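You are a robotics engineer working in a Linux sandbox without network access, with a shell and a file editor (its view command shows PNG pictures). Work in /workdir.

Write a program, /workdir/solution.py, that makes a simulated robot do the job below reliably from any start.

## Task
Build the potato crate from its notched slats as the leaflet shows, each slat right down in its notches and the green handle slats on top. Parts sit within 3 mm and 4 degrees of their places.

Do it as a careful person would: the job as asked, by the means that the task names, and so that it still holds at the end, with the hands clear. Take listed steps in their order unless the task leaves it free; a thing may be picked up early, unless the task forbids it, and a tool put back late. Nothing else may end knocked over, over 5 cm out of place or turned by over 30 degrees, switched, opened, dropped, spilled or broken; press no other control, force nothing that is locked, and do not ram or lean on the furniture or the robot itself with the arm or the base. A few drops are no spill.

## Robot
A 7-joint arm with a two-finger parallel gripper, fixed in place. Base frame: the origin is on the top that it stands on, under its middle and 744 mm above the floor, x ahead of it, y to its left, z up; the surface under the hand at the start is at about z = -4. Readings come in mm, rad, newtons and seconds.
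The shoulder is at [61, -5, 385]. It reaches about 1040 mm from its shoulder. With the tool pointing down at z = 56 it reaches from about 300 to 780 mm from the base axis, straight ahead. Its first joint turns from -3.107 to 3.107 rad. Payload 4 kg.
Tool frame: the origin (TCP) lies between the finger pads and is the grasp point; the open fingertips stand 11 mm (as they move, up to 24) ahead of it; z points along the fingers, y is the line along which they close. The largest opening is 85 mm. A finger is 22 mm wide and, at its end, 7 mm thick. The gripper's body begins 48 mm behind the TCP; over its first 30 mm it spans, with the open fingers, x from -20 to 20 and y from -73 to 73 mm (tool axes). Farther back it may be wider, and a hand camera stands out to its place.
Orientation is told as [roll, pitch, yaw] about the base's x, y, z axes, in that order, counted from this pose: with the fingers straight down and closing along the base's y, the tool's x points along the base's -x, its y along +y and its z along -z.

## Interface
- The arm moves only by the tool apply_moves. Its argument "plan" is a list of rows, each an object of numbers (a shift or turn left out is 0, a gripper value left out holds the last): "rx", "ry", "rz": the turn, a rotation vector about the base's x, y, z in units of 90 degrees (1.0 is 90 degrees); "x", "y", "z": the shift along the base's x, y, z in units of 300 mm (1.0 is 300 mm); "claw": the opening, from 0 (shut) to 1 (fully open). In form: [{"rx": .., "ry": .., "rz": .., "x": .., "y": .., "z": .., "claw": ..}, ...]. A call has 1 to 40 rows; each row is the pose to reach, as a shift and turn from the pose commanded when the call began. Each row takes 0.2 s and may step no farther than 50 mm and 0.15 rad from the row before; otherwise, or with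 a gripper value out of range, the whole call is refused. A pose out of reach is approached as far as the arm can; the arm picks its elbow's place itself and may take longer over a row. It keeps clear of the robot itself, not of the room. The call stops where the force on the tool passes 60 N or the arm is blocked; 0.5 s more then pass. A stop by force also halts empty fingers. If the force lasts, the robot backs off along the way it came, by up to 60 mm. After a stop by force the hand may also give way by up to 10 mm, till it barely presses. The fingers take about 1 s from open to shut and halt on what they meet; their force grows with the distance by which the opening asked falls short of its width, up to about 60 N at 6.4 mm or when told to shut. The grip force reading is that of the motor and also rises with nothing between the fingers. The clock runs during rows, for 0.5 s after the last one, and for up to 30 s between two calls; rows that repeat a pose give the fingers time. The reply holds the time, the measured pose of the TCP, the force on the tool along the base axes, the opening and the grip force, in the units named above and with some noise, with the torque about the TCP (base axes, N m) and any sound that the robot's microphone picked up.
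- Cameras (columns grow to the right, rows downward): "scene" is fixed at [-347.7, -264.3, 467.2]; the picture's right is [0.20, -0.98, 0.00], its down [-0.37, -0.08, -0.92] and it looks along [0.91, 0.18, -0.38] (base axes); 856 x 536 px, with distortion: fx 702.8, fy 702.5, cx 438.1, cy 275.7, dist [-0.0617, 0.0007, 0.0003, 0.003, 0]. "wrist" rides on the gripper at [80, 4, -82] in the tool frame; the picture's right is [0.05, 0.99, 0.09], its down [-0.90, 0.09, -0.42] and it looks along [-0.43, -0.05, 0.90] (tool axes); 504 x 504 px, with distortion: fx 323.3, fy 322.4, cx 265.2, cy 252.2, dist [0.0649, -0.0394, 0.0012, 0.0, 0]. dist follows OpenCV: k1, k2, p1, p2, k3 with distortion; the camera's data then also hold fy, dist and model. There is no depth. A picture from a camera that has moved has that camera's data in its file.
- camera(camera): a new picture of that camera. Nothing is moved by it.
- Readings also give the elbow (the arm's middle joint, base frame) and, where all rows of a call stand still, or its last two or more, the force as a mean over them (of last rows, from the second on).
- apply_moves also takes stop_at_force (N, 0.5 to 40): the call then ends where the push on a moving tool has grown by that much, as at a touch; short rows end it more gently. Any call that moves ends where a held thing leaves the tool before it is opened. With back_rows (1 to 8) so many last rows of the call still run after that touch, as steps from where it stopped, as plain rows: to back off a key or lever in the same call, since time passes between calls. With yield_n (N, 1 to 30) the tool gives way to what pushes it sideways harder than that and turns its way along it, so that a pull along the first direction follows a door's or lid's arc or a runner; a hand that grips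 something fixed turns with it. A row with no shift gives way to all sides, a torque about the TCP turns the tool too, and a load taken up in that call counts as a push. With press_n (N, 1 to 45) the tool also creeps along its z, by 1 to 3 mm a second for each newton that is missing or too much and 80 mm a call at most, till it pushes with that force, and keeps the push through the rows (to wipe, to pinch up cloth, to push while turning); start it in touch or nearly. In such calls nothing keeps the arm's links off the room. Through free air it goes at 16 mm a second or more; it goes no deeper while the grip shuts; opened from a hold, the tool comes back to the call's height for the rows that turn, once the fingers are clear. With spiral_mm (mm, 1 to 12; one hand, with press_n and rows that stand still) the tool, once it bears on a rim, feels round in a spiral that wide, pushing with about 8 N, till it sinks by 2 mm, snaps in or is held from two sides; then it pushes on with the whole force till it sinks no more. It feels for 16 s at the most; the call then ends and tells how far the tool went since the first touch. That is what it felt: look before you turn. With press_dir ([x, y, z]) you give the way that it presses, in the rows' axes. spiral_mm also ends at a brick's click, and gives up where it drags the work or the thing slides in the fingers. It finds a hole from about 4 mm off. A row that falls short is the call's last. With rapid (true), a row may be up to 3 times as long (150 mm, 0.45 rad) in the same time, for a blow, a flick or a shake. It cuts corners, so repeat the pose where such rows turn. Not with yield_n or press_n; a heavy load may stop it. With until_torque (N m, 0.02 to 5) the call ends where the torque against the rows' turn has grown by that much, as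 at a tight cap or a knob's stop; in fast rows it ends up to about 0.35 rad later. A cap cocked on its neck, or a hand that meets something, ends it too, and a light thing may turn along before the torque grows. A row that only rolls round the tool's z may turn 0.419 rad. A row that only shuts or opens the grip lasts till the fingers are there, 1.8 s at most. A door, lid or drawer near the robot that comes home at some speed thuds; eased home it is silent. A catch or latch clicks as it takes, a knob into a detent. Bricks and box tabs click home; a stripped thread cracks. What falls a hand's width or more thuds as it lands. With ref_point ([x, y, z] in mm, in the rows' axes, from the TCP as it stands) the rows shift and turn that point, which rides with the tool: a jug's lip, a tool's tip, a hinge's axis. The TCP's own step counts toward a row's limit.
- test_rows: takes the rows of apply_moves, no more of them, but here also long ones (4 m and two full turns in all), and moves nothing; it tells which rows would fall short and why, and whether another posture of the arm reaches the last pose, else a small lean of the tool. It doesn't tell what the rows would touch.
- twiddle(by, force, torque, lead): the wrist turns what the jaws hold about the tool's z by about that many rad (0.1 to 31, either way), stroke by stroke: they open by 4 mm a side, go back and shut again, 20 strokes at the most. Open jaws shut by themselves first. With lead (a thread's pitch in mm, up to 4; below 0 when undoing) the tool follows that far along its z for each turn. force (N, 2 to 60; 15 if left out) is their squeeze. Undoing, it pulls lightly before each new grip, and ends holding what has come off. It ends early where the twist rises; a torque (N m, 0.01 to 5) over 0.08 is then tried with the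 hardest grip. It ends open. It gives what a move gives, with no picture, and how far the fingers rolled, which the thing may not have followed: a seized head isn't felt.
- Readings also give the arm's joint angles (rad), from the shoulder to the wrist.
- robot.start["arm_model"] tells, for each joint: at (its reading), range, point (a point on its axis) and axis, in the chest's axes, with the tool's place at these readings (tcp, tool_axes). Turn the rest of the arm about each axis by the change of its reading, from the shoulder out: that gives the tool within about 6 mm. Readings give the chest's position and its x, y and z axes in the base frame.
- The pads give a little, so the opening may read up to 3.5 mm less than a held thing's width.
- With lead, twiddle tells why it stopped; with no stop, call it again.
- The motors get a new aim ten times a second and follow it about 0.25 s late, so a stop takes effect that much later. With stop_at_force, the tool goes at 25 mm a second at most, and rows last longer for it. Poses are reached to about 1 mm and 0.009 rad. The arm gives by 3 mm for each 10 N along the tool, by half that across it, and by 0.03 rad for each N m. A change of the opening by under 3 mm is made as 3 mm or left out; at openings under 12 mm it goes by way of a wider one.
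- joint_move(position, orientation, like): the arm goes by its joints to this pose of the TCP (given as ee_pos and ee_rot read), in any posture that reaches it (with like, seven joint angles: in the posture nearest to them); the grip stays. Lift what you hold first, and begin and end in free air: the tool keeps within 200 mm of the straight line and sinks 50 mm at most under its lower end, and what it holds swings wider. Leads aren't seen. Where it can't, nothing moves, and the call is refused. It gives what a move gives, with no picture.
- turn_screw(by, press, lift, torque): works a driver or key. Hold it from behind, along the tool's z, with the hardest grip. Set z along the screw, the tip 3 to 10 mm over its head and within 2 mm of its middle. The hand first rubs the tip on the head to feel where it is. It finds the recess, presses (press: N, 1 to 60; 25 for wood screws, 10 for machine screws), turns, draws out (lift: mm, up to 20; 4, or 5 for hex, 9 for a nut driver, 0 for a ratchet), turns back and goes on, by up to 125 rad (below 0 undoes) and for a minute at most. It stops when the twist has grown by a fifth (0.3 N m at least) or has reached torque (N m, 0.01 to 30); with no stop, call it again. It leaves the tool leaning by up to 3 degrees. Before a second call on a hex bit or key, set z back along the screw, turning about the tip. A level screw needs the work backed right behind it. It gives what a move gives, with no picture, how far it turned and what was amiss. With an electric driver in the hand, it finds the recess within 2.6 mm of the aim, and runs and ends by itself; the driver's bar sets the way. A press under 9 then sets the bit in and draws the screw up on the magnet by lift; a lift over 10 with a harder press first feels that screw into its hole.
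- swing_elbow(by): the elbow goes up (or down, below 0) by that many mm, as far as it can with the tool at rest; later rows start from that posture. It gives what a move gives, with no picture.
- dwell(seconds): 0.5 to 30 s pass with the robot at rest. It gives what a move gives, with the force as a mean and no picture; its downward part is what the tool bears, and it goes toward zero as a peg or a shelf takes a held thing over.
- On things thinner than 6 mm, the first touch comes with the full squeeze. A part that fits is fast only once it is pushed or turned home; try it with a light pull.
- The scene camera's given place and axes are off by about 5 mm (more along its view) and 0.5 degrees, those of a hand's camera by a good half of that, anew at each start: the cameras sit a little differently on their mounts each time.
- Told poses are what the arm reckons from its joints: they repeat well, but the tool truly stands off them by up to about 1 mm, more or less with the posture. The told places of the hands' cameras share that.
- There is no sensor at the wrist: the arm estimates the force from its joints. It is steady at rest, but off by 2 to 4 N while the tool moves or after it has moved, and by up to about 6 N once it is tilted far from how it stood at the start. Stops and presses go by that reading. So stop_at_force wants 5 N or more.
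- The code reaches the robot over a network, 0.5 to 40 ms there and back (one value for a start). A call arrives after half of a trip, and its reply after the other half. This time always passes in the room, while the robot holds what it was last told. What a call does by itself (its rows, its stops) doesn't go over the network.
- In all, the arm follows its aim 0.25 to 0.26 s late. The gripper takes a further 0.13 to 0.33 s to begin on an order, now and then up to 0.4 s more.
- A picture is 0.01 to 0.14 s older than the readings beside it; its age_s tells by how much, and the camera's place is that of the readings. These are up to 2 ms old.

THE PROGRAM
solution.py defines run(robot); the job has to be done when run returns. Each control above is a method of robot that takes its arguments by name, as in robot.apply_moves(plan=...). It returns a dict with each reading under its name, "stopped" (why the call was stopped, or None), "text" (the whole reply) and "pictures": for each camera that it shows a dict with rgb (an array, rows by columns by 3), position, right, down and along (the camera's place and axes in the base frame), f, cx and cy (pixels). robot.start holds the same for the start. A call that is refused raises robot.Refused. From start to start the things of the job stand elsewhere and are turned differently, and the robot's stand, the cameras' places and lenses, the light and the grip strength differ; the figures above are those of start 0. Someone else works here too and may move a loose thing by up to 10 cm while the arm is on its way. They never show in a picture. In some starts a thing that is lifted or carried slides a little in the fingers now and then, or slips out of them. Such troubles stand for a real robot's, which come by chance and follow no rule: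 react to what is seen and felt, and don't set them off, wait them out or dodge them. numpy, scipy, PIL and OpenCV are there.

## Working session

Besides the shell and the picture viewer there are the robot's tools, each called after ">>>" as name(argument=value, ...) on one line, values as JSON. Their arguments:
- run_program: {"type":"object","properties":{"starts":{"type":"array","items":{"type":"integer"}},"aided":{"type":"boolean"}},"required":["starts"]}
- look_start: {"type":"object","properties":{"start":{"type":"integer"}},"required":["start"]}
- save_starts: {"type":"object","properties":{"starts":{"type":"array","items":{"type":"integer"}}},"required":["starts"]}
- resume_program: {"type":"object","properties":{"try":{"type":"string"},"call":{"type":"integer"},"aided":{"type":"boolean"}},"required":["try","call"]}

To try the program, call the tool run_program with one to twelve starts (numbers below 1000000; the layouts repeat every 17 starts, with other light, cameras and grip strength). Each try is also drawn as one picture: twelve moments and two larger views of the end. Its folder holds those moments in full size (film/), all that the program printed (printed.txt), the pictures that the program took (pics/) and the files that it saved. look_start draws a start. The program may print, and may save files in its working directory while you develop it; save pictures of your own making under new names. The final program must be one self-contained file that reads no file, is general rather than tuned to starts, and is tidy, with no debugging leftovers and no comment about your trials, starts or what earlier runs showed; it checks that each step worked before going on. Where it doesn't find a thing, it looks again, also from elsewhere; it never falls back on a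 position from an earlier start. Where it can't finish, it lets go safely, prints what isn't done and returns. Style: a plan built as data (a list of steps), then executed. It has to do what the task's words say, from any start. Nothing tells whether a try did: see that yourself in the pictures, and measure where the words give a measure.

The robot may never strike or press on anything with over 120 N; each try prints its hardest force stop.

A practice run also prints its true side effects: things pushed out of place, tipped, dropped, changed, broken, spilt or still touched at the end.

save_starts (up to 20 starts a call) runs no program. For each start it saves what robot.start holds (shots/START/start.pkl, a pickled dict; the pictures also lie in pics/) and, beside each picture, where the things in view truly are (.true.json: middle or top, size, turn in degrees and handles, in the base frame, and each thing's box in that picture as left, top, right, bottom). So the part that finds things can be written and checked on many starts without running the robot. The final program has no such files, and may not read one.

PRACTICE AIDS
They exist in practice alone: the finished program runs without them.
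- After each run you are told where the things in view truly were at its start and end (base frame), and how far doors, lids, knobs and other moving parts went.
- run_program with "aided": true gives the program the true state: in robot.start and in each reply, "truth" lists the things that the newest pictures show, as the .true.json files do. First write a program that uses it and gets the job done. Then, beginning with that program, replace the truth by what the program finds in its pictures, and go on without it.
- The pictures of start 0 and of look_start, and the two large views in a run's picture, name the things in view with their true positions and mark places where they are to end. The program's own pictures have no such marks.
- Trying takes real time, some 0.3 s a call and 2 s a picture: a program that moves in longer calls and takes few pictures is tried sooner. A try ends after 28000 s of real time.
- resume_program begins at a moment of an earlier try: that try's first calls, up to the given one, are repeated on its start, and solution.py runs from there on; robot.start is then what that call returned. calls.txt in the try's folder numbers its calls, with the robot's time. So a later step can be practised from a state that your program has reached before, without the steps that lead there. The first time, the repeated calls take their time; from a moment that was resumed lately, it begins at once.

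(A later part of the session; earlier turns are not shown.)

```bash
cd /workdir && grep -n "^def \|^class \|    def " solution.py; ls shots | head -3; f=$(ls shots/*/pics/*wrist*.true.json | head -1); head -c 1500 $f
```

```text
39:class Surprise(Exception):
42:    def __init__(self, what, part=None):
47:class GiveUp(Exception):
53:def first(pair):
57:def turn(vector):
61:def turn_vector(matrix):
65:def norm(v):
69:def unit(v):
73:def wrap(angle):
77:def bearing(v):
81:def compass(angle):
85:def spread(a, b, pitch):
92:def dotted(lines, count):
97:def box_distance(points, boxes):
106:class Pose:
110:    def __matmul__(self, other):
113:    def inverse(self):
116:    def out(self, points):
119:    def into(self, points):
122:    def shifted(self, by):
125:    def turned(self, vector):
133:class Shape:
140:    def bounds(self):
144:    def moved(self, pose):
151:    def __add__(self, other):
156:def edge_samples(a, b, normal_a, normal_b, pitch):
162:def slat_shape(kind):
196:def seat_pose(kind, layer, side, scale=1.0):
205:def crate_shape(steps):
220:class Body:
224:    def placed(self, samples):
230:    def distance(self, points):
239:    def hides(self, points, eye, margin):
254:class Part(Body):
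262:    def shape(self):
266:    def half(self):
269:    def core(self):
274:    def skin(self):
278:class Block(Body):
281:    def __init__(self, pose, half, spare=0.0):
286:def fingertip_reach(gap):
291:def hand_outline(gap):
310:class Mount:
313:    def __init__(self, told):
317:def clearness(strength):
321:def camera_pose(picture):
326:class View:
329:    def __init__(self, picture, gap, mount):
354:    def pose(self):
358:    def edge_map(self):
376:    def segments(self):
389:    def without(self, parts):
401:    def edge_support(self, cells, normals):
405:    def miscolour(self, cells, kind):
412:    def project(self, local):
415:    def rays(self, pixels):
419:    def cell(self, pixels):
423:    def edge_view(self, edges):
433:    def unhidden(self, points, shows, part, others):
441:    def visible_faces(self, faces, part, others):
448:    def find_edges(self, pixels, normals, radius):
468:    def match(self, part, others, radius):
484:class Match:
502:def pose_change(pose, before):
506:def fit(parts, doubts, views, others=(), radii=(6, 4, 3, 2, 1.5), sizing=False, mount=None):
544:class Evidence:
547:    def __init__(self, part, views, others=(), tolerance=2.0):
574:def line_support(lines, views):
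586:def triangulate(one, other, within):
601:def find_lines(views, within):
618:def sweep(part, shifts, views, others):
636:def guess_along(line, kind, roll, scale, views, others):
657:def find_crate(views, mount):
679:def board_tint(crate, views):
692:def find_board(crate, parts, views):
696:    def rims(frame, axis, distances, reach, sizes):
716:def apart(slat, others):
721:def borders_on(line, kind, views):
732:def find_slats(kinds, views, known, scale, within, rolls, effort):
767:def search_near(part, shifts, turns, views, others):
777:def find_in_hand(slat, tool, view):
796:def misplacement(slat, place):
817:def split(R):
824:def upright(tool):
828:def leans_far(tool):
832:def wrist(tool):
836:def twist(tool):
840:def reachable(tool):
851:def pulled_into_reach(tool):
858:def between(start, end, pace=25.0):
868:def through(corners, pace):
874:def hand_balls(gap):
883:def forearm_balls(tool):
891:def balls_at(pose, balls):
895:def as_balls(points):
899:class Arm:
902:    def __init__(self, robot):
907:    def pose(self):
912:    def gap(self):
916:    def contorted(self):
920:    def follow(self, poses, **options):
935:    def retrace(self, poses):
940:    def go(self, pose, pace=25.0, **options):
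943:    def set_gap(self, gap):
947:    def raise_elbow(self):
953:    def go_home(self):
964:    def draw_back(self):
967:    def look(self):
970:    def aimed(self, eye, target, heading):
988:class Obstacles:
991:    def __init__(self, table, bodies):
994:    def without(self, *bodies):
997:    def plus(self, body):
1000:    def allow(self, balls, margin):
1005:    def allow_hand(self, tool, gap, margin=3.0):
1009:    def allow_approach(self, tool, gap):
1015:    def route(self, start, end, balls, sag=0.0):
1030:    def allow_shifts(self, slat, shifts):
1039:class Grip:
1051:    def holding(self):
1056:    def reaching(self):
1062:    def square(self):
1066:def grips(slat):
1094:def way_out(slat, grip, obstacles):
1108:def alike_poses(kind, poses):
1114:def handiest_goal(start, holding, width, goals, obstacles):
1124:class Move:
1131:def plan_move(slat, goals, obstacles, suits):
1148:class Drag:
1154:def plan_drag(slat, board, obstacles, suits):
1159:    def room(shift):
1180:def fixtures(board):
1189:def crate_distance(crate, points):
1194:def spare_places(slat, stance, board, crate, obstacles):
1234:def on_edge(slat):
1238:def resting(part):
1246:class Job:
1249:    def __init__(self, robot):
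1258:    def parts(self):
1262:    def scene(self):
1267:    def steps_left(self):
1271:    def open_steps(self):
1277:    def missing(self):
1282:    def obstacles(self):
1287:    def all_but(self, part):
1290:    def seat(self, step):
1295:    def travel(self, pose, shifts=()):
1316:    def look(self, target, offset, heading=None):
1328:    def look_round(self, target, offsets):
1338:    def survey(self):
1364:    def find_missing(self, views, within, passes):
1369:    def refit(self, part, views, doubt=None):
1375:    def review(self, views, *subjects):
1389:    def expect(self, views, *subjects):
1394:    def search(self, near):
1416:    def find_crate_again(self):
1425:    def check_seats(self, views):
1440:    def count_seated(self):
1450:    def examine(self, slat):
1460:    def pick(self, move, views):
1483:    def check_load(self):
1488:    def carry(self, goal, shifts):
1491:    def measure_load(self):
1503:    def lower(self, goal, beyond, pace):
1511:    def sink_in(self, goal):
1520:    def release(self):
1529:    def put_in(self, move, views):
1550:    def put_down(self, goal, shifts=()):
1561:    def put_aside(self, move, views):
1565:    def drag(self, drag, _):
1576:    def free_hand(self):
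1595:    def untried(self, tool):
1600:    def spare_places(self, slat):
1603:    def blocks_seat(self, slat):
1608:    def plan_in(self, slat):
1615:    def plan_aside(self, slat):
1620:    def plan_drag(self, slat):
1623:    def in_the_way(self, slat):
1634:    def advance(self):
1653:    def build(self):
1680:def run(robot):
0
1
10
{"time_s": 0.0, "things": [{"name": "slatted bottom", "centre": [535.0, 64.0, 30.0], "size": [271.0, 163.0, 45.0], "yaw": -129.0, "tilt": 0, "foot_top_z": [7.0, 52.0], "box": [314, 14, 535, 344]}, {"name": "short slat", "centre": [783.0, 271.0, 30.0], "size": [198.0, 14.0, 45.0], "yaw": -48.0, "tilt": 0, "foot_top_z": [7.0, 52.0], "box": [498, 420, 535, 454]}, {"name": "short slat", "centre": [751.0, 242.0, 30.0], "size": [198.0, 14.0, 45.0], "yaw": -48.0, "tilt": 0, "foot_top_z": [7.0, 52.0], "box": [473, 387, 535, 435]}, {"name": "long slat", "centre": [202.0, -197.0, 3.0], "size": [271.0, 14.0, 45.0], "yaw": 127.0, "tilt": 90, "foot_top_z": [-4.0, 10.0]}, {"name": "long slat", "centre": [324.0, -135.0, 30.0], "size": [271.0, 14.0, 45.0], "yaw": 146.0, "tilt": 0, "foot_top_z": [7.0, 52.0], "box": [179, -16, 264, 81]}, {"name": "short slat", "centre": [700.0, 242.0, 30.0], "size": [198.0, 14.0, 45.0], "yaw": 127.0, "tilt": 0, "foot_top_z": [7.0, 52.0], "box": [493, 365, 535, 402]}, {"name": "short slat", "centre": [686.0, 184.0, 30.0], "size": [198.0, 14.0, 45.0], "yaw": -48.0, "tilt": 0, "foot_top_z": [7.0, 52.0], "box": [443, 317, 535, 393]}, {"name": "long slat", "centre": [370.0, -59.0, 30.0], "size": [271.0, 14.0, 45.0], "yaw": -48.0, "tilt": 0, "foot_top_z": [7.0, 52.0], "box": [241, -16, 403, 115]}, {"name": "long slat", "centre": [402.0, -30.0, 30.0], "size": [271.0, 14.0, 45.0], "yaw": -48.0, "tilt": 0, "foot_top_z": [7.0, 52.0],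 "box": [271, -16, 497, 156]}, {"name
```

```bash
cd /workdir && sed -n 1,38p solution.py; sed -n 160,220p solution.py; sed -n 775,816p solution.py; sed -n 1230,1689p solution.py
```

```text
"""Builds the potato crate from its notched slats.

The hand camera finds the parts by fitting their edges in several pictures. Each slat is taken by
its faces, measured in the hand, lowered into its notches and checked there. A slat that has fallen
over is stood on its end and taken anew. Lengths are in mm, angles in rad, places in the base frame.
"""
import itertools
from collections import Counter, namedtuple
from contextlib import suppress
from copy import copy
from dataclasses import dataclass, replace
from functools import cached_property, lru_cache

import cv2
import numpy as np
from scipy.spatial.transform import Rotation

# The leaflet's steps: a kind of slat goes into a layer, on one side of the crate.
Step = namedtuple("Step", "kind layer side")
PLAN = [Step(kind, layer, side)
        for layer, kind in enumerate(["short", "long", "short", "long", "handle"], start=1)
        for side in (1, -1)]

# The kit's proportions; its true scale is measured at each start.
LENGTH = {"long": 262.0, "short": 192.0, "handle": 192.0, "rail": 262.0}
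HEIGHT = {"long": 44.0, "short": 44.0, "handle": 56.0, "rail": 44.0}
THICKNESS = 14.0
NOTCH_FROM_END, NOTCH_WIDTH, NOTCH_DEPTH, CHAMFER = 24.0, 15.0, 8.0, 1.5
SLOT_HALF_LENGTH, SLOT_BOTTOM, SLOT_TOP = 27.0, -4.0, 14.0     # the straight part of a handle's slot
PLANK_WIDTH, PLANK_PITCH, PLANK_TOP = 40.0, 47.6, 12.5
LAYER_RISE = HEIGHT["long"] - 2 * NOTCH_DEPTH
BOARD_THICKNESS = 11.5

X, Y, UP = np.eye(3)
FLAT = np.array([1.0, 1.0, 0.0])
CORNERS = np.array(list(itertools.product((-1.0, 1.0), repeat=3)))



@lru_cache(None)
def slat_shape(kind):
    """A slat about its middle: x along it, y through it, z up."""
    a, t, h = LENGTH[kind] / 2, THICKNESS / 2, HEIGHT[kind] / 2
    inner, outer = a - NOTCH_FROM_END - NOTCH_WIDTH / 2, a - NOTCH_FROM_END + NOTCH_WIDTH / 2
    notched = {"handle": (-1,), "rail": (1,)}.get(kind, (1, -1))
    edges, faces = [], []
    for sx, sz in itertools.product((1, -1), repeat=2):
        z, lip, floor = sz * h, sz * (h - CHAMFER), sz * (h - NOTCH_DEPTH)
        across = [(a, z, 1)] + ([(inner, lip, 1), (outer, lip, -1)] if sz in notched else [])
        stretches = [(0, inner - CHAMFER), (outer + CHAMFER, a)] if sz in notched else [(0, a)]
        for x, level, facing in across:
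            edges += edge_samples([sx * x, 2 - t, level], [sx * x, t - 2, level], sz * UP, sx * facing * X, 3.4)
        for x0, x1 in stretches:
            faces += [(point, sz * UP) for point in spread([sx * x0, 0, z], [sx * x1, 0, z], 12)]
        for sy in (1, -1):
            y = sy * t
            for x0, x1 in stretches:
                edges += edge_samples([sx * x0, y, z], [sx * x1, y, z], sz * UP, sy * Y, 10)
            edges += edge_samples([sx * a, y, 0], [sx * a, y, z], sx * X, sy * Y, 9)
            if sz in notched:
                edges += edge_samples([sx * inner, y, floor], [sx * outer, y, floor], sz * UP, sy * Y, 8)
                for x, facing in ((inner, sx * X), (outer, -sx * X)):
                    edges += edge_samples([sx * x, y, floor], [sx * x, y, lip], facing, sy * Y, 8)
            row = sz * (h - NOTCH_DEPTH - 3)
            faces += [(point, sy * Y) for point in spread([0, y, row], [sx * a, y, row], 14)]
    if kind == "handle":
        for sy, (z, facing) in itertools.product((1, -1), ((SLOT_BOTTOM, UP), (SLOT_TOP, -UP))):
            edges += edge_samples([-SLOT_HALF_LENGTH, sy * t, z], [SLOT_HALF_LENGTH, sy * t, z], facing, sy * Y, 9)
    low, high = (s * (h - NOTCH_DEPTH * (s in notched)) for s in (-1, 1))
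    boxes = [([0, 0, (low + high) / 2], [a, t, (high - low) / 2]), ([0, 0, 0], [inner - CHAMFER, t, h])]
    boxes += [([s * (a + outer + CHAMFER) / 2, 0, 0], [(a - outer - CHAMFER) / 2, t, h]) for s in (1, -1)]
    return Shape(np.array(edges), np.array(faces), np.array(boxes, float))


def seat_pose(kind, layer, side, scale=1.0):
    """A slat's place in the crate, whose origin is the middle of its underside."""
    rise = (layer * LAYER_RISE + HEIGHT[kind] / 2) * UP
    if layer % 2:
        return Pose(scale * (side * (LENGTH["long"] / 2 - NOTCH_FROM_END) * X + rise), turn(UP * np.pi / 2))
    return Pose(scale * (side * (LENGTH["short"] / 2 - NOTCH_FROM_END) * Y + rise), np.eye(3))


@lru_cache(None)
def crate_shape(steps):
    """The slatted bottom with the slats of these steps on it."""
    edges, faces = [], []
    for x in PLANK_PITCH * np.arange(-2, 3):
        faces += [(point, UP) for point in spread([x, -50, PLANK_TOP], [x, 50, PLANK_TOP], 25)]
        for side in (1, -1):
            rim = x + side * PLANK_WIDTH / 2
            edges += edge_samples([rim, -60, PLANK_TOP], [rim, 60, PLANK_TOP], UP, side * X, 24)
    floor = [[0, 0, PLANK_TOP / 2], [2 * PLANK_PITCH + PLANK_WIDTH / 2, 65, PLANK_TOP / 2]]
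    shape = Shape(np.array(edges), np.array(faces), np.array([floor], float))
    for step in (Step("rail", 0, 1), Step("rail", 0, -1)) + steps:
        shape += slat_shape(step.kind).moved(seat_pose(*step))
    return shape


class Body:


def find_in_hand(slat, tool, view):
    """A held slat as the view shows it. It may have slid and pivoted between the pads."""
    axes, pads = slat.pose.R, tool.out(8 * UP)
    closing = np.abs(tool.R[:, 1] @ axes) > 0.9
    doubt = np.concatenate([np.where(closing, 0.7, np.where(np.abs(axes[2]) > 0.7, 10, 0.8)),
                            np.where(closing, 0.03, 0.01)])
    judged = []
    for drop, pivot in itertools.product(range(-4, 29, 4), (0, 0.1, -0.1, 0.16, -0.16, 0.23, -0.23, 0.3, -0.3)):
        slid = slat.pose.shifted(-drop * axes @ (axes[2] * ~closing))
        guess = replace(slat, pose=Pose(pads, turn(pivot * tool.R[:, 1])) @ slid.shifted(-pads))
        fit([guess], [doubt], [view], radii=(4, 3, 2, 1, 0.7))
        unlikely = 0.003 * norm(guess.pose.p - slat.pose.p) + 0.4 * abs(pivot)
        judged.append((Evidence(guess, [view], tolerance=0.5).edges - unlikely, guess))
    share, best = max(judged, key=first)
    if closing[2]:      # the narrow edges let it pivot easily
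        fit([best], [(2, 10, 0.7, 0.1, 0.01, 0.3)], [view], radii=(3, 2, 1.5, 1, 1, 0.7))
    return best if share > 0.35 else slat


def misplacement(slat, place):
    """How far a slat's corners are at most from where they would be at that place."""
    corners = CORNERS * (slat.half - [NOTCH_FROM_END, 0, 12])
    return min(norm(slat.pose.out(corners) - alike.out(corners)).max() for alike in alike_poses(slat.kind, [place]))


# ---------------------------------------------------------------- the arm

SHOULDER = np.array([60.0, 0.0, 385.0])
UPPER_ARM, FOREARM, HAND_LENGTH = 421.0, 314.0, 310.0
NEAREST, FARTHEST = 262.0, 718.0        # the wrist's distance from the shoulder
DOWNWARD = np.diag([1.0, -1.0, -1.0])   # fingers down, camera ahead
HOME = Pose(np.array([480.0, 0.0, 400.0]), DOWNWARD)
HOME_POSTURE = [0.0, 0.25, 0.0, 1.55, 0.0, 1.35, 0.0]
OPEN = 85.0
ROWS = 22                               # keeps the turn of one call under half a circle
APPROACH = 55.0                         # how far from a slat the straight approach begins
FOOT_RADIUS = 120.0
STAND = Block(Pose(np.array([10.0, 60.0, 130.0]), np.eye(3)), (114, 192, 64))


SIGHT = 500.0   # from farther off, a picture doesn't tell that a part is gone
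PATIENCE = 6    # how often the same thing may go wrong in one step


def on_edge(slat):
    return abs(slat.pose.R[2, 2]) > 0.99


def resting(part):
    """How far a part at rest may be off along and about its own axes."""
    if part.kind == "crate":
        return SLIDING
    vertical = np.abs(part.pose.R[2]) > 0.95
    return np.concatenate([np.where(vertical, 1.0, 10.0), np.where(vertical, 0.1, 0.02)])


class Job:
    """What is known of the room, and the actions that build the crate."""

    def __init__(self, robot):
        self.arm = Arm(robot)
        self.crate, self.board, self.loose = None, None, []
        self.load = None        # the move whose slat is in the hand
        self.holding = None     # the tool's pose on that slat
        self.tried = []         # the tool's poses at the slats during this step
        self.vouched = set()    # the parts that a search has found unmoved during this step

    @property
    def parts(self):
        return [self.crate] + self.loose

    @property
    def scene(self):
        """What may hide a part: the others, and the board's rim."""
        return self.parts + [Block(self.board.pose.shifted(-3 * UP), self.board.half - 3 * FLAT)]

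    @property
    def steps_left(self):
        return [step for step in PLAN if not self.crate or step not in self.crate.steps]

    @property
    def open_steps(self):
        """The steps left in the layer that is being built."""
        left = self.steps_left
        return [step for step in left if step.layer == left[0].layer]

    @property
    def missing(self):
        needed = Counter(step.kind for step in self.steps_left)
        return list((needed - Counter(slat.kind for slat in self.loose)).elements())

    @property
    def obstacles(self):
        if not self.board:
            return Obstacles(WORK_MIDDLE[2], [STAND])
        return Obstacles(self.board.pose.p[2] - self.board.half[2], self.parts + fixtures(self.board))

    def all_but(self, part):
        return [other for other in self.scene if other is not part]

    def seat(self, step):
        return self.crate.pose @ seat_pose(*step, self.crate.scale)

    # ------------------------------------------------------------ looking

    def travel(self, pose, shifts=()):
        """Brings the hand and its load to the pose, beginning with these shifts; by way of home if the joints jam."""
        arm, balls = self.arm, hand_balls(round(self.arm.gap))
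        if self.load:
            balls = np.concatenate([balls, as_balls(replace(self.load.slat, pose=self.holding.inverse()).skin())])
        for from_home in (arm.contorted and not shifts, True):
            if from_home:
                arm.go_home()
            elif not shifts and arm.pose.R[2, 2] < -0.85:
                arm.raise_elbow()
            corners = [arm.pose] + [arm.pose.shifted(shift) for shift in shifts if not from_home]
            route = through(corners, 15) + self.obstacles.route(corners[-1], pose, balls, SAG if self.load else 0)
            arrived = arm.follow(route)
            self.check_load()
            if arrived and (from_home or self.load or not arm.contorted):
                return
            if arm.readings["stopped"]:
                arm.retrace(route)
                break
        raise Surprise("the hand was held up on its way")

    def look(self, target, offset, heading=None):
        """A picture of the target from about that far off it, or from the nearest place that the hand can get to."""
        obstacles = self.obstacles
        for shift in sorted(itertools.product(range(-300, 301, 30), range(-300, 301, 30), range(0, 121, 40)), key=norm):
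            eye = target + offset + shift
            pose = self.arm.aimed(eye, target, bearing(eye - SHOULDER) if heading is None else heading)
            if norm(wrist(pose)) > NEAREST + 50 and norm(pose.p[:2]) > 300 and obstacles.allow_hand(pose, OPEN, 30):
                self.travel(pose)
                self.arm.set_gap(OPEN)
                return self.arm.look()
        raise Surprise("no place to look from")

    def look_round(self, target, offsets):
        """Pictures of the target from those of these offsets (outward, left, up) that the hand gets to."""
        views = []
        for offset in offsets:
            with suppress(Surprise):
                views.append(self.look(target, turn(bearing(target) * UP) @ offset))
            if self.arm.readings["stopped"]:
                raise Surprise("the hand met something")
        return views

    def survey(self):
        """Finds the crate's bottom, the board and the slats, and calibrates the camera on them."""
        mount, views = self.arm.mount, []
        for overview in OVERVIEWS:
            views += [self.look(WORK_MIDDLE, offset, heading) for offset, heading in overview]
            self.crate = find_crate(views, mount)
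            if self.crate:
                break
        else:
            raise GiveUp("the crate's bottom was not found")
        crate = self.crate
        self.loose, self.board = [], find_board(crate, [crate], views)
        along, across, _ = self.board.pose.R.T
        for k, distance in enumerate((-390, -290, -190, -60, 60, 190, 290, 390)):
            views.append(self.look(self.board.pose.p + distance * along + 45 * UP, 55 * (-1) ** k * across + 310 * UP))
        views += [self.look(crate.pose.p + 40 * UP, turn(bearing(crate.pose.p) * UP) @ [40, 100 * side, 240],
                            bearing(crate.pose.p) + 1.4 * side) for side in (1, -1)]
        fit([crate], [LEVEL], views, radii=(10, 8, 6, 4, 3, 2, 1.5), sizing=True, mount=mount)
        if not (Evidence(crate, views).clear and Evidence(crate, views[-2:]).sound):
            raise Surprise("the pictures of the crate's bottom disagree")
        mount.grey, self.board = board_tint(crate, views), find_board(crate, [crate], views)
        self.find_missing(views, lambda points: np.abs(points[..., 2] - crate.pose.p[2] - 25) < 45,
                          [(SQUARE_ROLLS, effort) for effort in (40, 60, 60, 250)])
        fit(self.parts, [LEVEL] + [ANY_WAY] * len(self.loose), views, radii=(3, 2, 1.5), sizing=True, mount=mount)
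        self.board = find_board(crate, self.parts, views)

    def find_missing(self, views, within, passes):
        for rolls, effort in passes:
            if self.missing and len(views) > 1:
                self.loose += find_slats(self.missing, views, self.scene, self.crate.scale, within, rolls, effort)

    def refit(self, part, views, doubt=None):
        """A copy of the part fitted to the views, and what they say of it."""
        fitted, others = replace(part), self.all_but(part)
        fit([fitted], [resting(part) if doubt is None else doubt], views, others)
        return fitted, Evidence(fitted, views, others)

    def review(self, views, *subjects):
        """Measures the subjects anew and follows what else has shifted. Returns the parts that aren't there."""
        gone = []
        for part in self.parts:
            near = [view for view in views if part in subjects or norm(view.pose.p - part.pose.p) < SIGHT]
            before = Evidence(part, near, self.scene)
            if part in subjects or (before.telling and not before.sound):
                fitted, evidence = self.refit(part, near)
                if evidence.sound and (part in subjects or evidence.edges > before.edges + 0.15):
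                    part.pose = fitted.pose
                elif evidence.refuted or part in subjects:
                    gone.append(part)
        return gone

    def expect(self, views, *subjects):
        for part in self.review(views, *subjects):
            if part not in self.vouched:
                raise Surprise(f"a part ({part.kind}) is not where it was", part)

    def search(self, near):
        """Looks round, first near that place, till the crate and all slats are accounted for."""
        length, width, _ = self.board.half
        places = [self.board.pose.out(np.array([x, y, 30.0])) for x, y in
                  [(0, 0), (-250, 0), (250, 0), (-length - 60, 0), (length + 60, 0),
                   (-170, -width - 90), (170, -width - 90), (-300, width + 50), (300, width + 50)]]
        views = []
        for place in [near * FLAT + places[0] * UP] + sorted(places, key=lambda place: norm(place - near)):
            fresh = self.look_round(place, ALL_ROUND)
            views = views[-8:] + fresh
            if self.crate in self.review(fresh):
                self.find_crate_again()
            self.check_seats(fresh)
            gone = self.review(fresh)
            self.loose = [slat for slat in self.loose if slat not in gone]
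            self.find_missing(views, lambda points: (norm(points - place) < 380) & (points[..., 2] > place[2] - 45),
                              [(SQUARE_ROLLS, 60), (SLANTED_ROLLS, 40)])
            self.count_seated()
            if not self.missing:
                break
        self.vouched |= {part for part in self.parts if norm(part.pose.p - near) < 3}

    def find_crate_again(self):
        views = [self.look(self.crate.pose.p + 30 * UP, offset, heading) for offset, heading in OVERVIEWS[0]]
        reach = range(-120, 121, 5)
        guess = search_near(self.crate, (reach, reach, [0]), np.outer(np.arange(-0.6, 0.61, 0.05), UP), views, ())
        fit([guess], [SLIDING], views, radii=(10, 8, 6, 4, 3, 2))
        if not Evidence(guess, views).plausible:
            raise GiveUp("the crate is no longer as it was built")
        self.crate.pose = guess.pose

    def check_seats(self, views):
        """Takes back the top layer's steps whose slats aren't seated, and looks for missing slats in the next seats."""
        crate = self.crate
        top = [step for step in crate.steps if step.layer == crate.steps[-1].layer]
        for step in top + self.open_steps:
            rest = replace(crate, steps=tuple(other for other in crate.steps if other != step))
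            slat = Part(step.kind, self.seat(step), crate.scale)
            fit([slat], [(3, 3, 3, 0.05, 0.05, 0.05)], views, [rest] + self.loose)
            evidence = Evidence(slat, views, [rest] + self.loose)
            if step in top:
                if evidence.refuted or (evidence.certain and misplacement(slat, self.seat(step)) > SEATED + 2):
                    crate.steps = rest.steps
            elif evidence.certain and slat.kind in self.missing and apart(slat, self.loose):
                self.loose.append(slat)

    def count_seated(self):
        """Counts loose slats that are right down in the next notches as built."""
        for step, slat in itertools.product(self.steps_left, list(self.loose)):
            if slat.kind == step.kind and step in self.open_steps and misplacement(slat, self.seat(step)) < SEATED:
                self.loose.remove(slat)
                self.crate.steps += (step,)
                self.tried, self.vouched = [], set()

    # ------------------------------------------------------------ handling

    def examine(self, slat):
        """Measures a slat from above, and from all round unless it clearly stands on its edge. Returns the views."""
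        heading = min((bearing(side * slat.pose.R[:, 0]) for side in (1, -1)),
                      key=lambda angle: abs(wrap(angle - bearing(slat.pose.p - SHOULDER))))
        views = [self.look(slat.pose.p, 310 * UP, heading)] if on_edge(slat) else []
        if not views or not self.refit(slat, views)[1].clear:
            views += self.look_round(slat.pose.p, CLOSE_ROUND)
        self.expect(views, slat)
        return views

    def pick(self, move, views):
        slat, grip = move.slat, move.grip
        tool = slat.pose @ grip.reaching
        self.tried.append(tool)
        self.arm.set_gap(grip.opening)
        self.travel(tool.shifted(-APPROACH * tool.R[:, 2]))
        close_up = self.arm.look()
        fitted, _ = self.refit(slat, views + [close_up])
        if misplacement(fitted, slat.pose) > 5 or Evidence(fitted, [close_up], self.all_but(slat)).doubtful:
            raise Surprise("the slat has moved", slat)
        slat.pose = fitted.pose
        tool = slat.pose @ grip.reaching
        self.arm.follow(between(tool.shifted(-APPROACH * tool.R[:, 2]), tool, 10), stop_at_force=TOUCH)
        if norm(self.arm.pose.p - tool.p) > 4:
            raise Surprise("the fingers met something", slat)
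        self.arm.set_gap(0)
        if not -5 < self.arm.gap - grip.width < (1.4 if grip.by_faces else 3):
            self.arm.set_gap(grip.opening)
            raise Surprise("the fingers did not shut squarely on the slat", slat)
        self.loose.remove(slat)
        self.vouched.discard(slat)
        self.load, self.holding = move, grip.holding

    def check_load(self):
        if self.load and self.arm.gap < self.load.grip.width - 6:
            self.load = None
            raise Surprise("the slat slipped out of the fingers")

    def carry(self, goal, shifts):
        self.travel((goal @ self.holding).shifted(HOVER * UP), shifts)

    def measure_load(self):
        """Measures how the slat sits in the fingers, and the crate if that is in the picture too."""
        view, tool = self.arm.look(), self.arm.pose
        slat = find_in_hand(replace(self.load.slat, pose=tool @ self.holding.inverse()), tool, view)
        self.holding = slat.pose.inverse() @ tool
        crate = replace(self.crate)
        fit([crate], [(0.6, 0.6, 0.3, 1e-4, 1e-4, 0.003)], [view], [slat] + self.loose, radii=(4, 3, 2, 1.5, 1))
        evidence = Evidence(crate, [view], [slat] + self.loose)
        if evidence.edges > 0.55 and norm(crate.pose.p - tool.p) < 300:
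            self.crate.pose = crate.pose
        return evidence

    def lower(self, goal, beyond, pace):
        """Lowers the held slat till it bears, at most that far beyond the goal. Returns the hand's height there."""
        target = goal @ self.holding
        if self.arm.go(target.shifted(28 * UP)):
            self.arm.go(target.shifted(-beyond * UP), pace, stop_at_force=TOUCH)
        self.check_load()
        return self.arm.pose.p[2]

    def sink_in(self, goal):
        """Lowers the held slat into notches and settles it there. Returns whether it is right down."""
        target, touch = goal @ self.holding, self.lower(goal, beyond=4, pace=4)
        self.arm.go(Pose(target.p * FLAT + (touch + 0.5) * UP, target.R))
        self.check_load()
        if touch - target.p[2] > SEATED:
            self.measure_load()
        return touch - (goal @ self.holding).p[2] < SEATED + 1

    def release(self):
        slat, width = self.load.slat, self.load.grip.width
        slat.pose = self.arm.pose @ self.holding.inverse()
        self.loose.append(slat)
        self.load = None
        self.arm.set_gap(width + 11)
        self.arm.draw_back()
        return slat

    def put_in(self, move, views):
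        """Seats a slat in the notches of the plan's next step and checks it there."""
        step = self.steps_left[0]
        self.pick(move, views)
        half_turn = self.seat(step).inverse() @ move.goal
        self.carry(move.goal, move.way_out)
        for along, across in ((0, 0), (0, 0), (3, 0), (-3, 0), (0, 2.5), (0, -2.5)):
            if self.measure_load().doubtful and self.crate not in self.vouched:
                raise Surprise("the crate has moved", self.crate)
            if self.sink_in(self.seat(step) @ half_turn.shifted([along, across, 0])):
                break
            self.arm.go(self.arm.pose.shifted(25 * UP))
        else:
            raise Surprise("the slat does not go into its notches", self.crate)
        slat = self.release()
        views = [self.look(slat.pose.p, side * slat.pose.R[:, 1] + 40 * unit(slat.pose.p * FLAT) + 260 * UP)
                 for side in (90, -90)]
        slat.pose = self.refit(slat, views, ANY_WAY)[0].pose
        self.expect(views, self.crate, slat)
        self.count_seated()

    def put_down(self, goal, shifts=()):
        self.carry(goal, shifts)
        self.measure_load()
        if self.lower(goal, beyond=25, pace=2.5) - (goal @ self.holding).p[2] > 12:
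            raise Surprise("the slat does not get down to the table")
        self.arm.go(self.arm.pose.shifted(2.5 * UP))
        slat = self.release()
        slat.pose = goal
        if self.refit(slat, [self.arm.look()])[1].doubtful:
            raise Surprise("the slat did not stay as it was put down", slat)

    def put_aside(self, move, views):
        self.pick(move, views)
        self.put_down(move.goal, move.way_out)

    def drag(self, drag, _):
        slat, tool = drag.slat, drag.tool
        self.tried.append(tool)
        self.arm.set_gap(0)
        self.travel(tool.shifted(-APPROACH * tool.R[:, 2]))
        self.arm.go(tool.shifted(5 * tool.R[:, 2]), pace=4, stop_at_force=6)
        self.arm.go(self.arm.pose.shifted(drag.shift), pace=5, press_n=TOUCH, press_dir=(-UP).tolist())
        self.arm.draw_back()
        self.loose.remove(slat)
        self.search(slat.pose.p + drag.shift)

    def free_hand(self):
        """Puts down what the hand holds, on the free table if it can, and draws the hand back."""
        if self.load:
            slat, width = self.load.slat, self.load.grip.width
            self.arm.go_home()
            for places in [*self.spare_places(slat), [slat.pose]]:
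                with suppress(Surprise):
                    self.check_load()
                    goal = handiest_goal(HOME, self.holding, width, alike_poses(slat.kind, places), self.obstacles)
                    if self.load and goal:
                        self.put_down(goal)
        if self.load:
            self.arm.go(self.arm.pose.shifted(-HOME.p * UP), pace=5, stop_at_force=TOUCH)
            self.release()
        self.arm.draw_back()
        self.arm.go_home()

    # ------------------------------------------------------------ deciding

    def untried(self, tool):
        """Whether the hand has not gone to this pose in vain twice already."""
        changes = [pose_change(tool, other) for other in self.tried]
        return sum(norm(change[:3]) < 15 and norm(change[3:]) < 0.2 for change in changes) < 2

    def spare_places(self, slat):
        return (spare_places(slat, stance, self.board, self.crate, self.obstacles) for stance in STANCES)

    def blocks_seat(self, slat):
        step = self.steps_left[0]
        seated = Part(step.kind, self.seat(step), slat.scale).skin()
        return any(slat.distance(seated + rise * UP).min() < 2 for rise in (0, 40, 80))

    def plan_in(self, slat):
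        step = self.steps_left[0]
        if slat.kind != step.kind or any(self.blocks_seat(other) for other in self.loose if other is not slat):
            return None
        return plan_move(slat, [self.seat(step)], self.obstacles,
                         lambda grip: grip.square and self.untried(slat.pose @ grip.reaching))

    def plan_aside(self, slat):
        moves = (plan_move(slat, places, self.obstacles, lambda grip: self.untried(slat.pose @ grip.reaching))
                 for places in self.spare_places(slat))
        return next(filter(None, moves), None)

    def plan_drag(self, slat):
        return plan_drag(slat, self.board, self.obstacles, self.untried)

    def in_the_way(self, slat):
        """Whether the slat lies on the crate, or so near that the growing walls would shut it in."""
        distance = crate_distance(self.crate, slat.skin())
        if distance < 3 or not on_edge(slat):
            return distance < 80
        step = next(step for step in self.steps_left if step.kind == slat.kind)
        grown = replace(self.crate, steps=tuple(PLAN[:PLAN.index(step)]))
        return (distance < 40 and step != self.steps_left[0]
                and not plan_move(slat, [self.seat(step)], Obstacles(self.obstacles.table, [grown]),
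                                  lambda grip: grip.square and grip.cost < 2.7))

    def advance(self):
        """Does the next thing that brings the plan's next step nearer."""
        kind = self.steps_left[0].kind
        slats = sorted(self.loose, key=lambda slat: norm((slat.pose.p - self.crate.pose.p) * FLAT))
        for wanted in (list(filter(self.in_the_way, slats)), [slat for slat in slats if slat.kind == kind]):
            beside = [slat for slat in slats
                      if slat not in wanted and any(slat.distance(other.skin()).min() < 45 for other in wanted)]
            for plan, act, candidates in ((self.plan_in, self.put_in, wanted),
                                          (self.plan_aside, self.put_aside, wanted + beside),
                                          (self.plan_drag, self.drag, wanted + beside)):
                for slat in filter(plan, candidates):
                    views = self.examine(slat)
                    action = plan(slat)
                    if action:
                        return act(action, views)
            if any(map(self.blocks_seat, slats)):
                raise Surprise("the fingers cannot get at a slat on the crate", next(filter(self.blocks_seat, slats)))
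        raise Surprise(f"no {kind} slat is found that the fingers can get at")

    def build(self):
        self.arm.go_home()
        surveyed, doubt, setbacks = False, None, Counter()
        for _ in range(9 * len(PLAN)):
            try:
                if not surveyed:
                    self.survey()
                    surveyed, doubt = True, self.crate.pose.p if self.missing else None
                elif doubt is not None or not self.steps_left:
                    self.search(self.crate.pose.p if doubt is None else doubt)
                    doubt = None
                    if not self.steps_left:
                        return
                else:
                    self.advance()
            except Surprise as surprise:
                setback = str(surprise), len(self.steps_left)
                setbacks[setback] += 1
                if setbacks[setback] > PATIENCE:
                    raise GiveUp(surprise) from None
                print(f"Looking again: {surprise}.")
                doubt = (surprise.part or self.arm).pose.p
                self.free_hand()
                self.loose = [slat for slat in self.loose if slat is not surprise.part]
        raise GiveUp("too many attempts have failed")


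def run(robot):
    job = Job(robot)
    try:
        job.build()
        print("The crate is built.")
    except (GiveUp, robot.Refused) as reason:
        left = ", ".join(f"{kind} slat of layer {layer}" for kind, layer, _ in job.steps_left)
        print(f"Stopped: {reason}. Not done: {left or 'the last check'}.")
    with suppress(robot.Refused):
        job.free_hand()
```

```bash
cd /workdir && cat dev/ev.sh dev/chk.py dev/tr.py; sed -n 500,573p solution.py
```

```text
#!/bin/sh
# one line of events a run
for d in $(ls -d /workdir/runs/$1_start* | sort -t t -k3 -n); do printf "%s: " $(basename $d); grep -E "FORCED|> (put_down|drag|put_in|find_crate)|PRINT|Error" $d/log.txt | sed -E 's/^ *[0-9]+ //; s/FORCED DROP (.).*/D\1/; s/> put_down P\[ *[-0-9.]+ +[-0-9.]+ +([0-9]+).*/aside\1/; s/> drag.*/DRAG/; s/> put_in.*/i/; s/PRINT Looking again: the slat slipped.*/s/; s/PRINT Looking again: (.*)\./[\1]/; s/PRINT //' | uniq -c | sed -E 's/^ *1 //; s/^ *([0-9]+) /\1x/' | tr '\n' ' ' | cut -c1-900; echo; done
import pickle,sys,glob,numpy as np
np.set_printoptions(suppress=True,precision=1,linewidth=200)
for d in sorted(glob.glob('/workdir/runs/%s_start*'%sys.argv[1]),key=lambda d:int(d.split('start')[1])):
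    try: st,log=pickle.load(open(d+'/log.pkl','rb'))
    except Exception as e: print(d,e); continue
    T=max((r['truth'] or [] for _,r,_ in log[-4:]),key=len)
    b=[t for t in T if t['name']=='slatted bottom']
    if not b: print(d,'no truth'); continue
    b=b[0]; s=b['size'][0]/262; c=np.array(b['centre'])
    b0=[t for t in st['truth'] if t['name']=='slatted bottom'][0]
    L={}
    for t in T:
        if t['name'].endswith('slat'):
            z=(t['centre'][2]-c[2])/s-(6 if 'handle' in t['name'] else 0)
            L.setdefault(round(z/28),[]).append(np.array(t['centre'])-c-[0,0,s*(28*round(z/28)+(6 if 'handle' in t['name'] else 0))])
    print(d[14:],'moved',(c-b0['centre'])[:2],' '.join(f"L{k}x{len(v)}{np.mean(v,0)[:2]}" for k,v in sorted(L.items())),'maxdz %.1f'%max(abs(x[2]) for v in L.values() for x in v))
import pickle,sys,numpy as np
# tr.py run first last: true changes of things between pictures
st,log=pickle.load(open('/workdir/runs/'+sys.argv[1]+'/log.pkl','rb')); seen=[]
for k in range(int(sys.argv[3])+1):
    for t in log[k][1]['truth'] or []:
        c=np.array(t['centre'])
        if not any(n==t['name'] and np.abs(c-o).max()<4 for n,o in seen):
            seen.append((t['name'],c))
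            if k>=int(sys.argv[2]): print('v%d'%k,t['name'],t['centre'],t['yaw'],t['tilt'])


def pose_change(pose, before):
    return np.concatenate([pose.p - before.p, turn_vector(pose.R @ before.R.T)])


def fit(parts, doubts, views, others=(), radii=(6, 4, 3, 2, 1.5), sizing=False, mount=None):
    """Moves the parts till their edges lie on those in the views.

    doubts tells for each part how far it may shift along and turn about its own axes. With sizing
    their common scale is fitted too, and with a mount the camera's place on the hand.
    """
    starts, count = [part.pose for part in parts], 6 * len(parts)
    scene = list(parts) + [other for other in others if other not in parts]
    for radius in radii:
        normal, target = np.zeros((count + 7, count + 7)), np.zeros(count + 7)
        for k, (part, start, doubt) in enumerate(zip(parts, starts, doubts)):
            columns = np.r_[6 * k:6 * k + 6, count:count + 7]
            for view in views:
                found = view.match(part, scene, radius)
                if found is None:
                    continue
                pull, arm = found.pull @ view.pose.R.T, found.points - part.pose.p
                rows = np.column_stack([pull, np.cross(arm, pull), (pull * arm).sum(1) * sizing,
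                                        -np.hstack([found.pull, np.cross(found.local, found.pull)]) * bool(mount)])
                weight = 0.3 * found.clear / (1 + (found.offset / (0.5 * found.reach)) ** 2) ** 2
                normal[np.ix_(columns, columns)] += rows.T @ (rows * weight[:, None])
                target[columns] += rows.T @ (weight * found.offset)
            axes = np.kron(np.eye(2), start.R)
            prior = axes @ np.diag(np.power(doubt, -2.0)) @ axes.T
            normal[np.ix_(columns[:6], columns[:6])] += prior
            target[columns[:6]] -= prior @ pose_change(part.pose, start)
        stiffness = np.power((0.05,) + MOUNT_DOUBT, -2.0)
        normal[count:, count:] += np.diag(stiffness)
        if mount:
            target[-6:] -= stiffness[1:] * pose_change(mount.correction, ORIGIN)
        step = np.linalg.solve(normal, target)
        for part, move in zip(parts, step[:count].reshape(-1, 6)):
            part.pose = part.pose.shifted(move[:3]).turned(move[3:])
            part.scale *= 1 + step[count]
        if mount:
            mount.correction = mount.correction @ Pose(step[-6:-3], turn(step[-3:]))


class Evidence:
    """What the views say of a part: the shares of its edges that are found and of its faces in a wrong colour."""

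    def __init__(self, part, views, others=(), tolerance=2.0):
        faces, hits, crosswise, misfits = part.placed(part.shape.faces), [[]], [np.zeros(0, bool)], [[]]
        for view in views:
            found = view.match(part, others, tolerance)
            if found:
                hits.append(found.clear * np.clip(2 - 3 * np.abs(found.offset) / found.reach, 0, 1))
                crosswise.append(np.abs(part.shape.edges[found.index, 1, 0]) < 0.5)
                pixels = view.project(view.pose.into(view.visible_faces(faces, part, others)))
                misfits.append(view.miscolour(view.cell(pixels), part.kind))
        hits, crosswise, misfits = (np.concatenate(column) for column in (hits, crosswise, misfits))
        self.seen = len(hits)
        self.edges = hits.sum() / (len(hits) + 5)
        self.ends = hits[crosswise].sum() / (crosswise.sum() + 2)
        self.miscoloured = misfits.sum() / (len(misfits) + 1)
        self.score = (hits - 0.3).sum() + (hits[crosswise] - 0.3).sum() - 2 * misfits.sum()
        self.plausible = self.seen >= 40 and self.edges > 0.4 and self.miscoloured < 0.45
        self.sound = (self.plausible and self.edges > 0.58 and self.ends > max(0.33, 1 - self.edges)
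                      and self.miscoloured < 0.35)
        self.clear = self.sound and self.edges > 0.7 and self.ends > 0.58
        self.telling = self.seen >= 60 and crosswise.sum() >= 18
        self.certain = self.sound and self.telling and self.seen >= 160
        self.refuted = self.telling and (self.edges < 0.42 or self.edges + self.ends < 0.7)
        self.doubtful = self.seen >= 20 and self.edges < 0.4


# ---------------------------------------------------------------- finding parts
```

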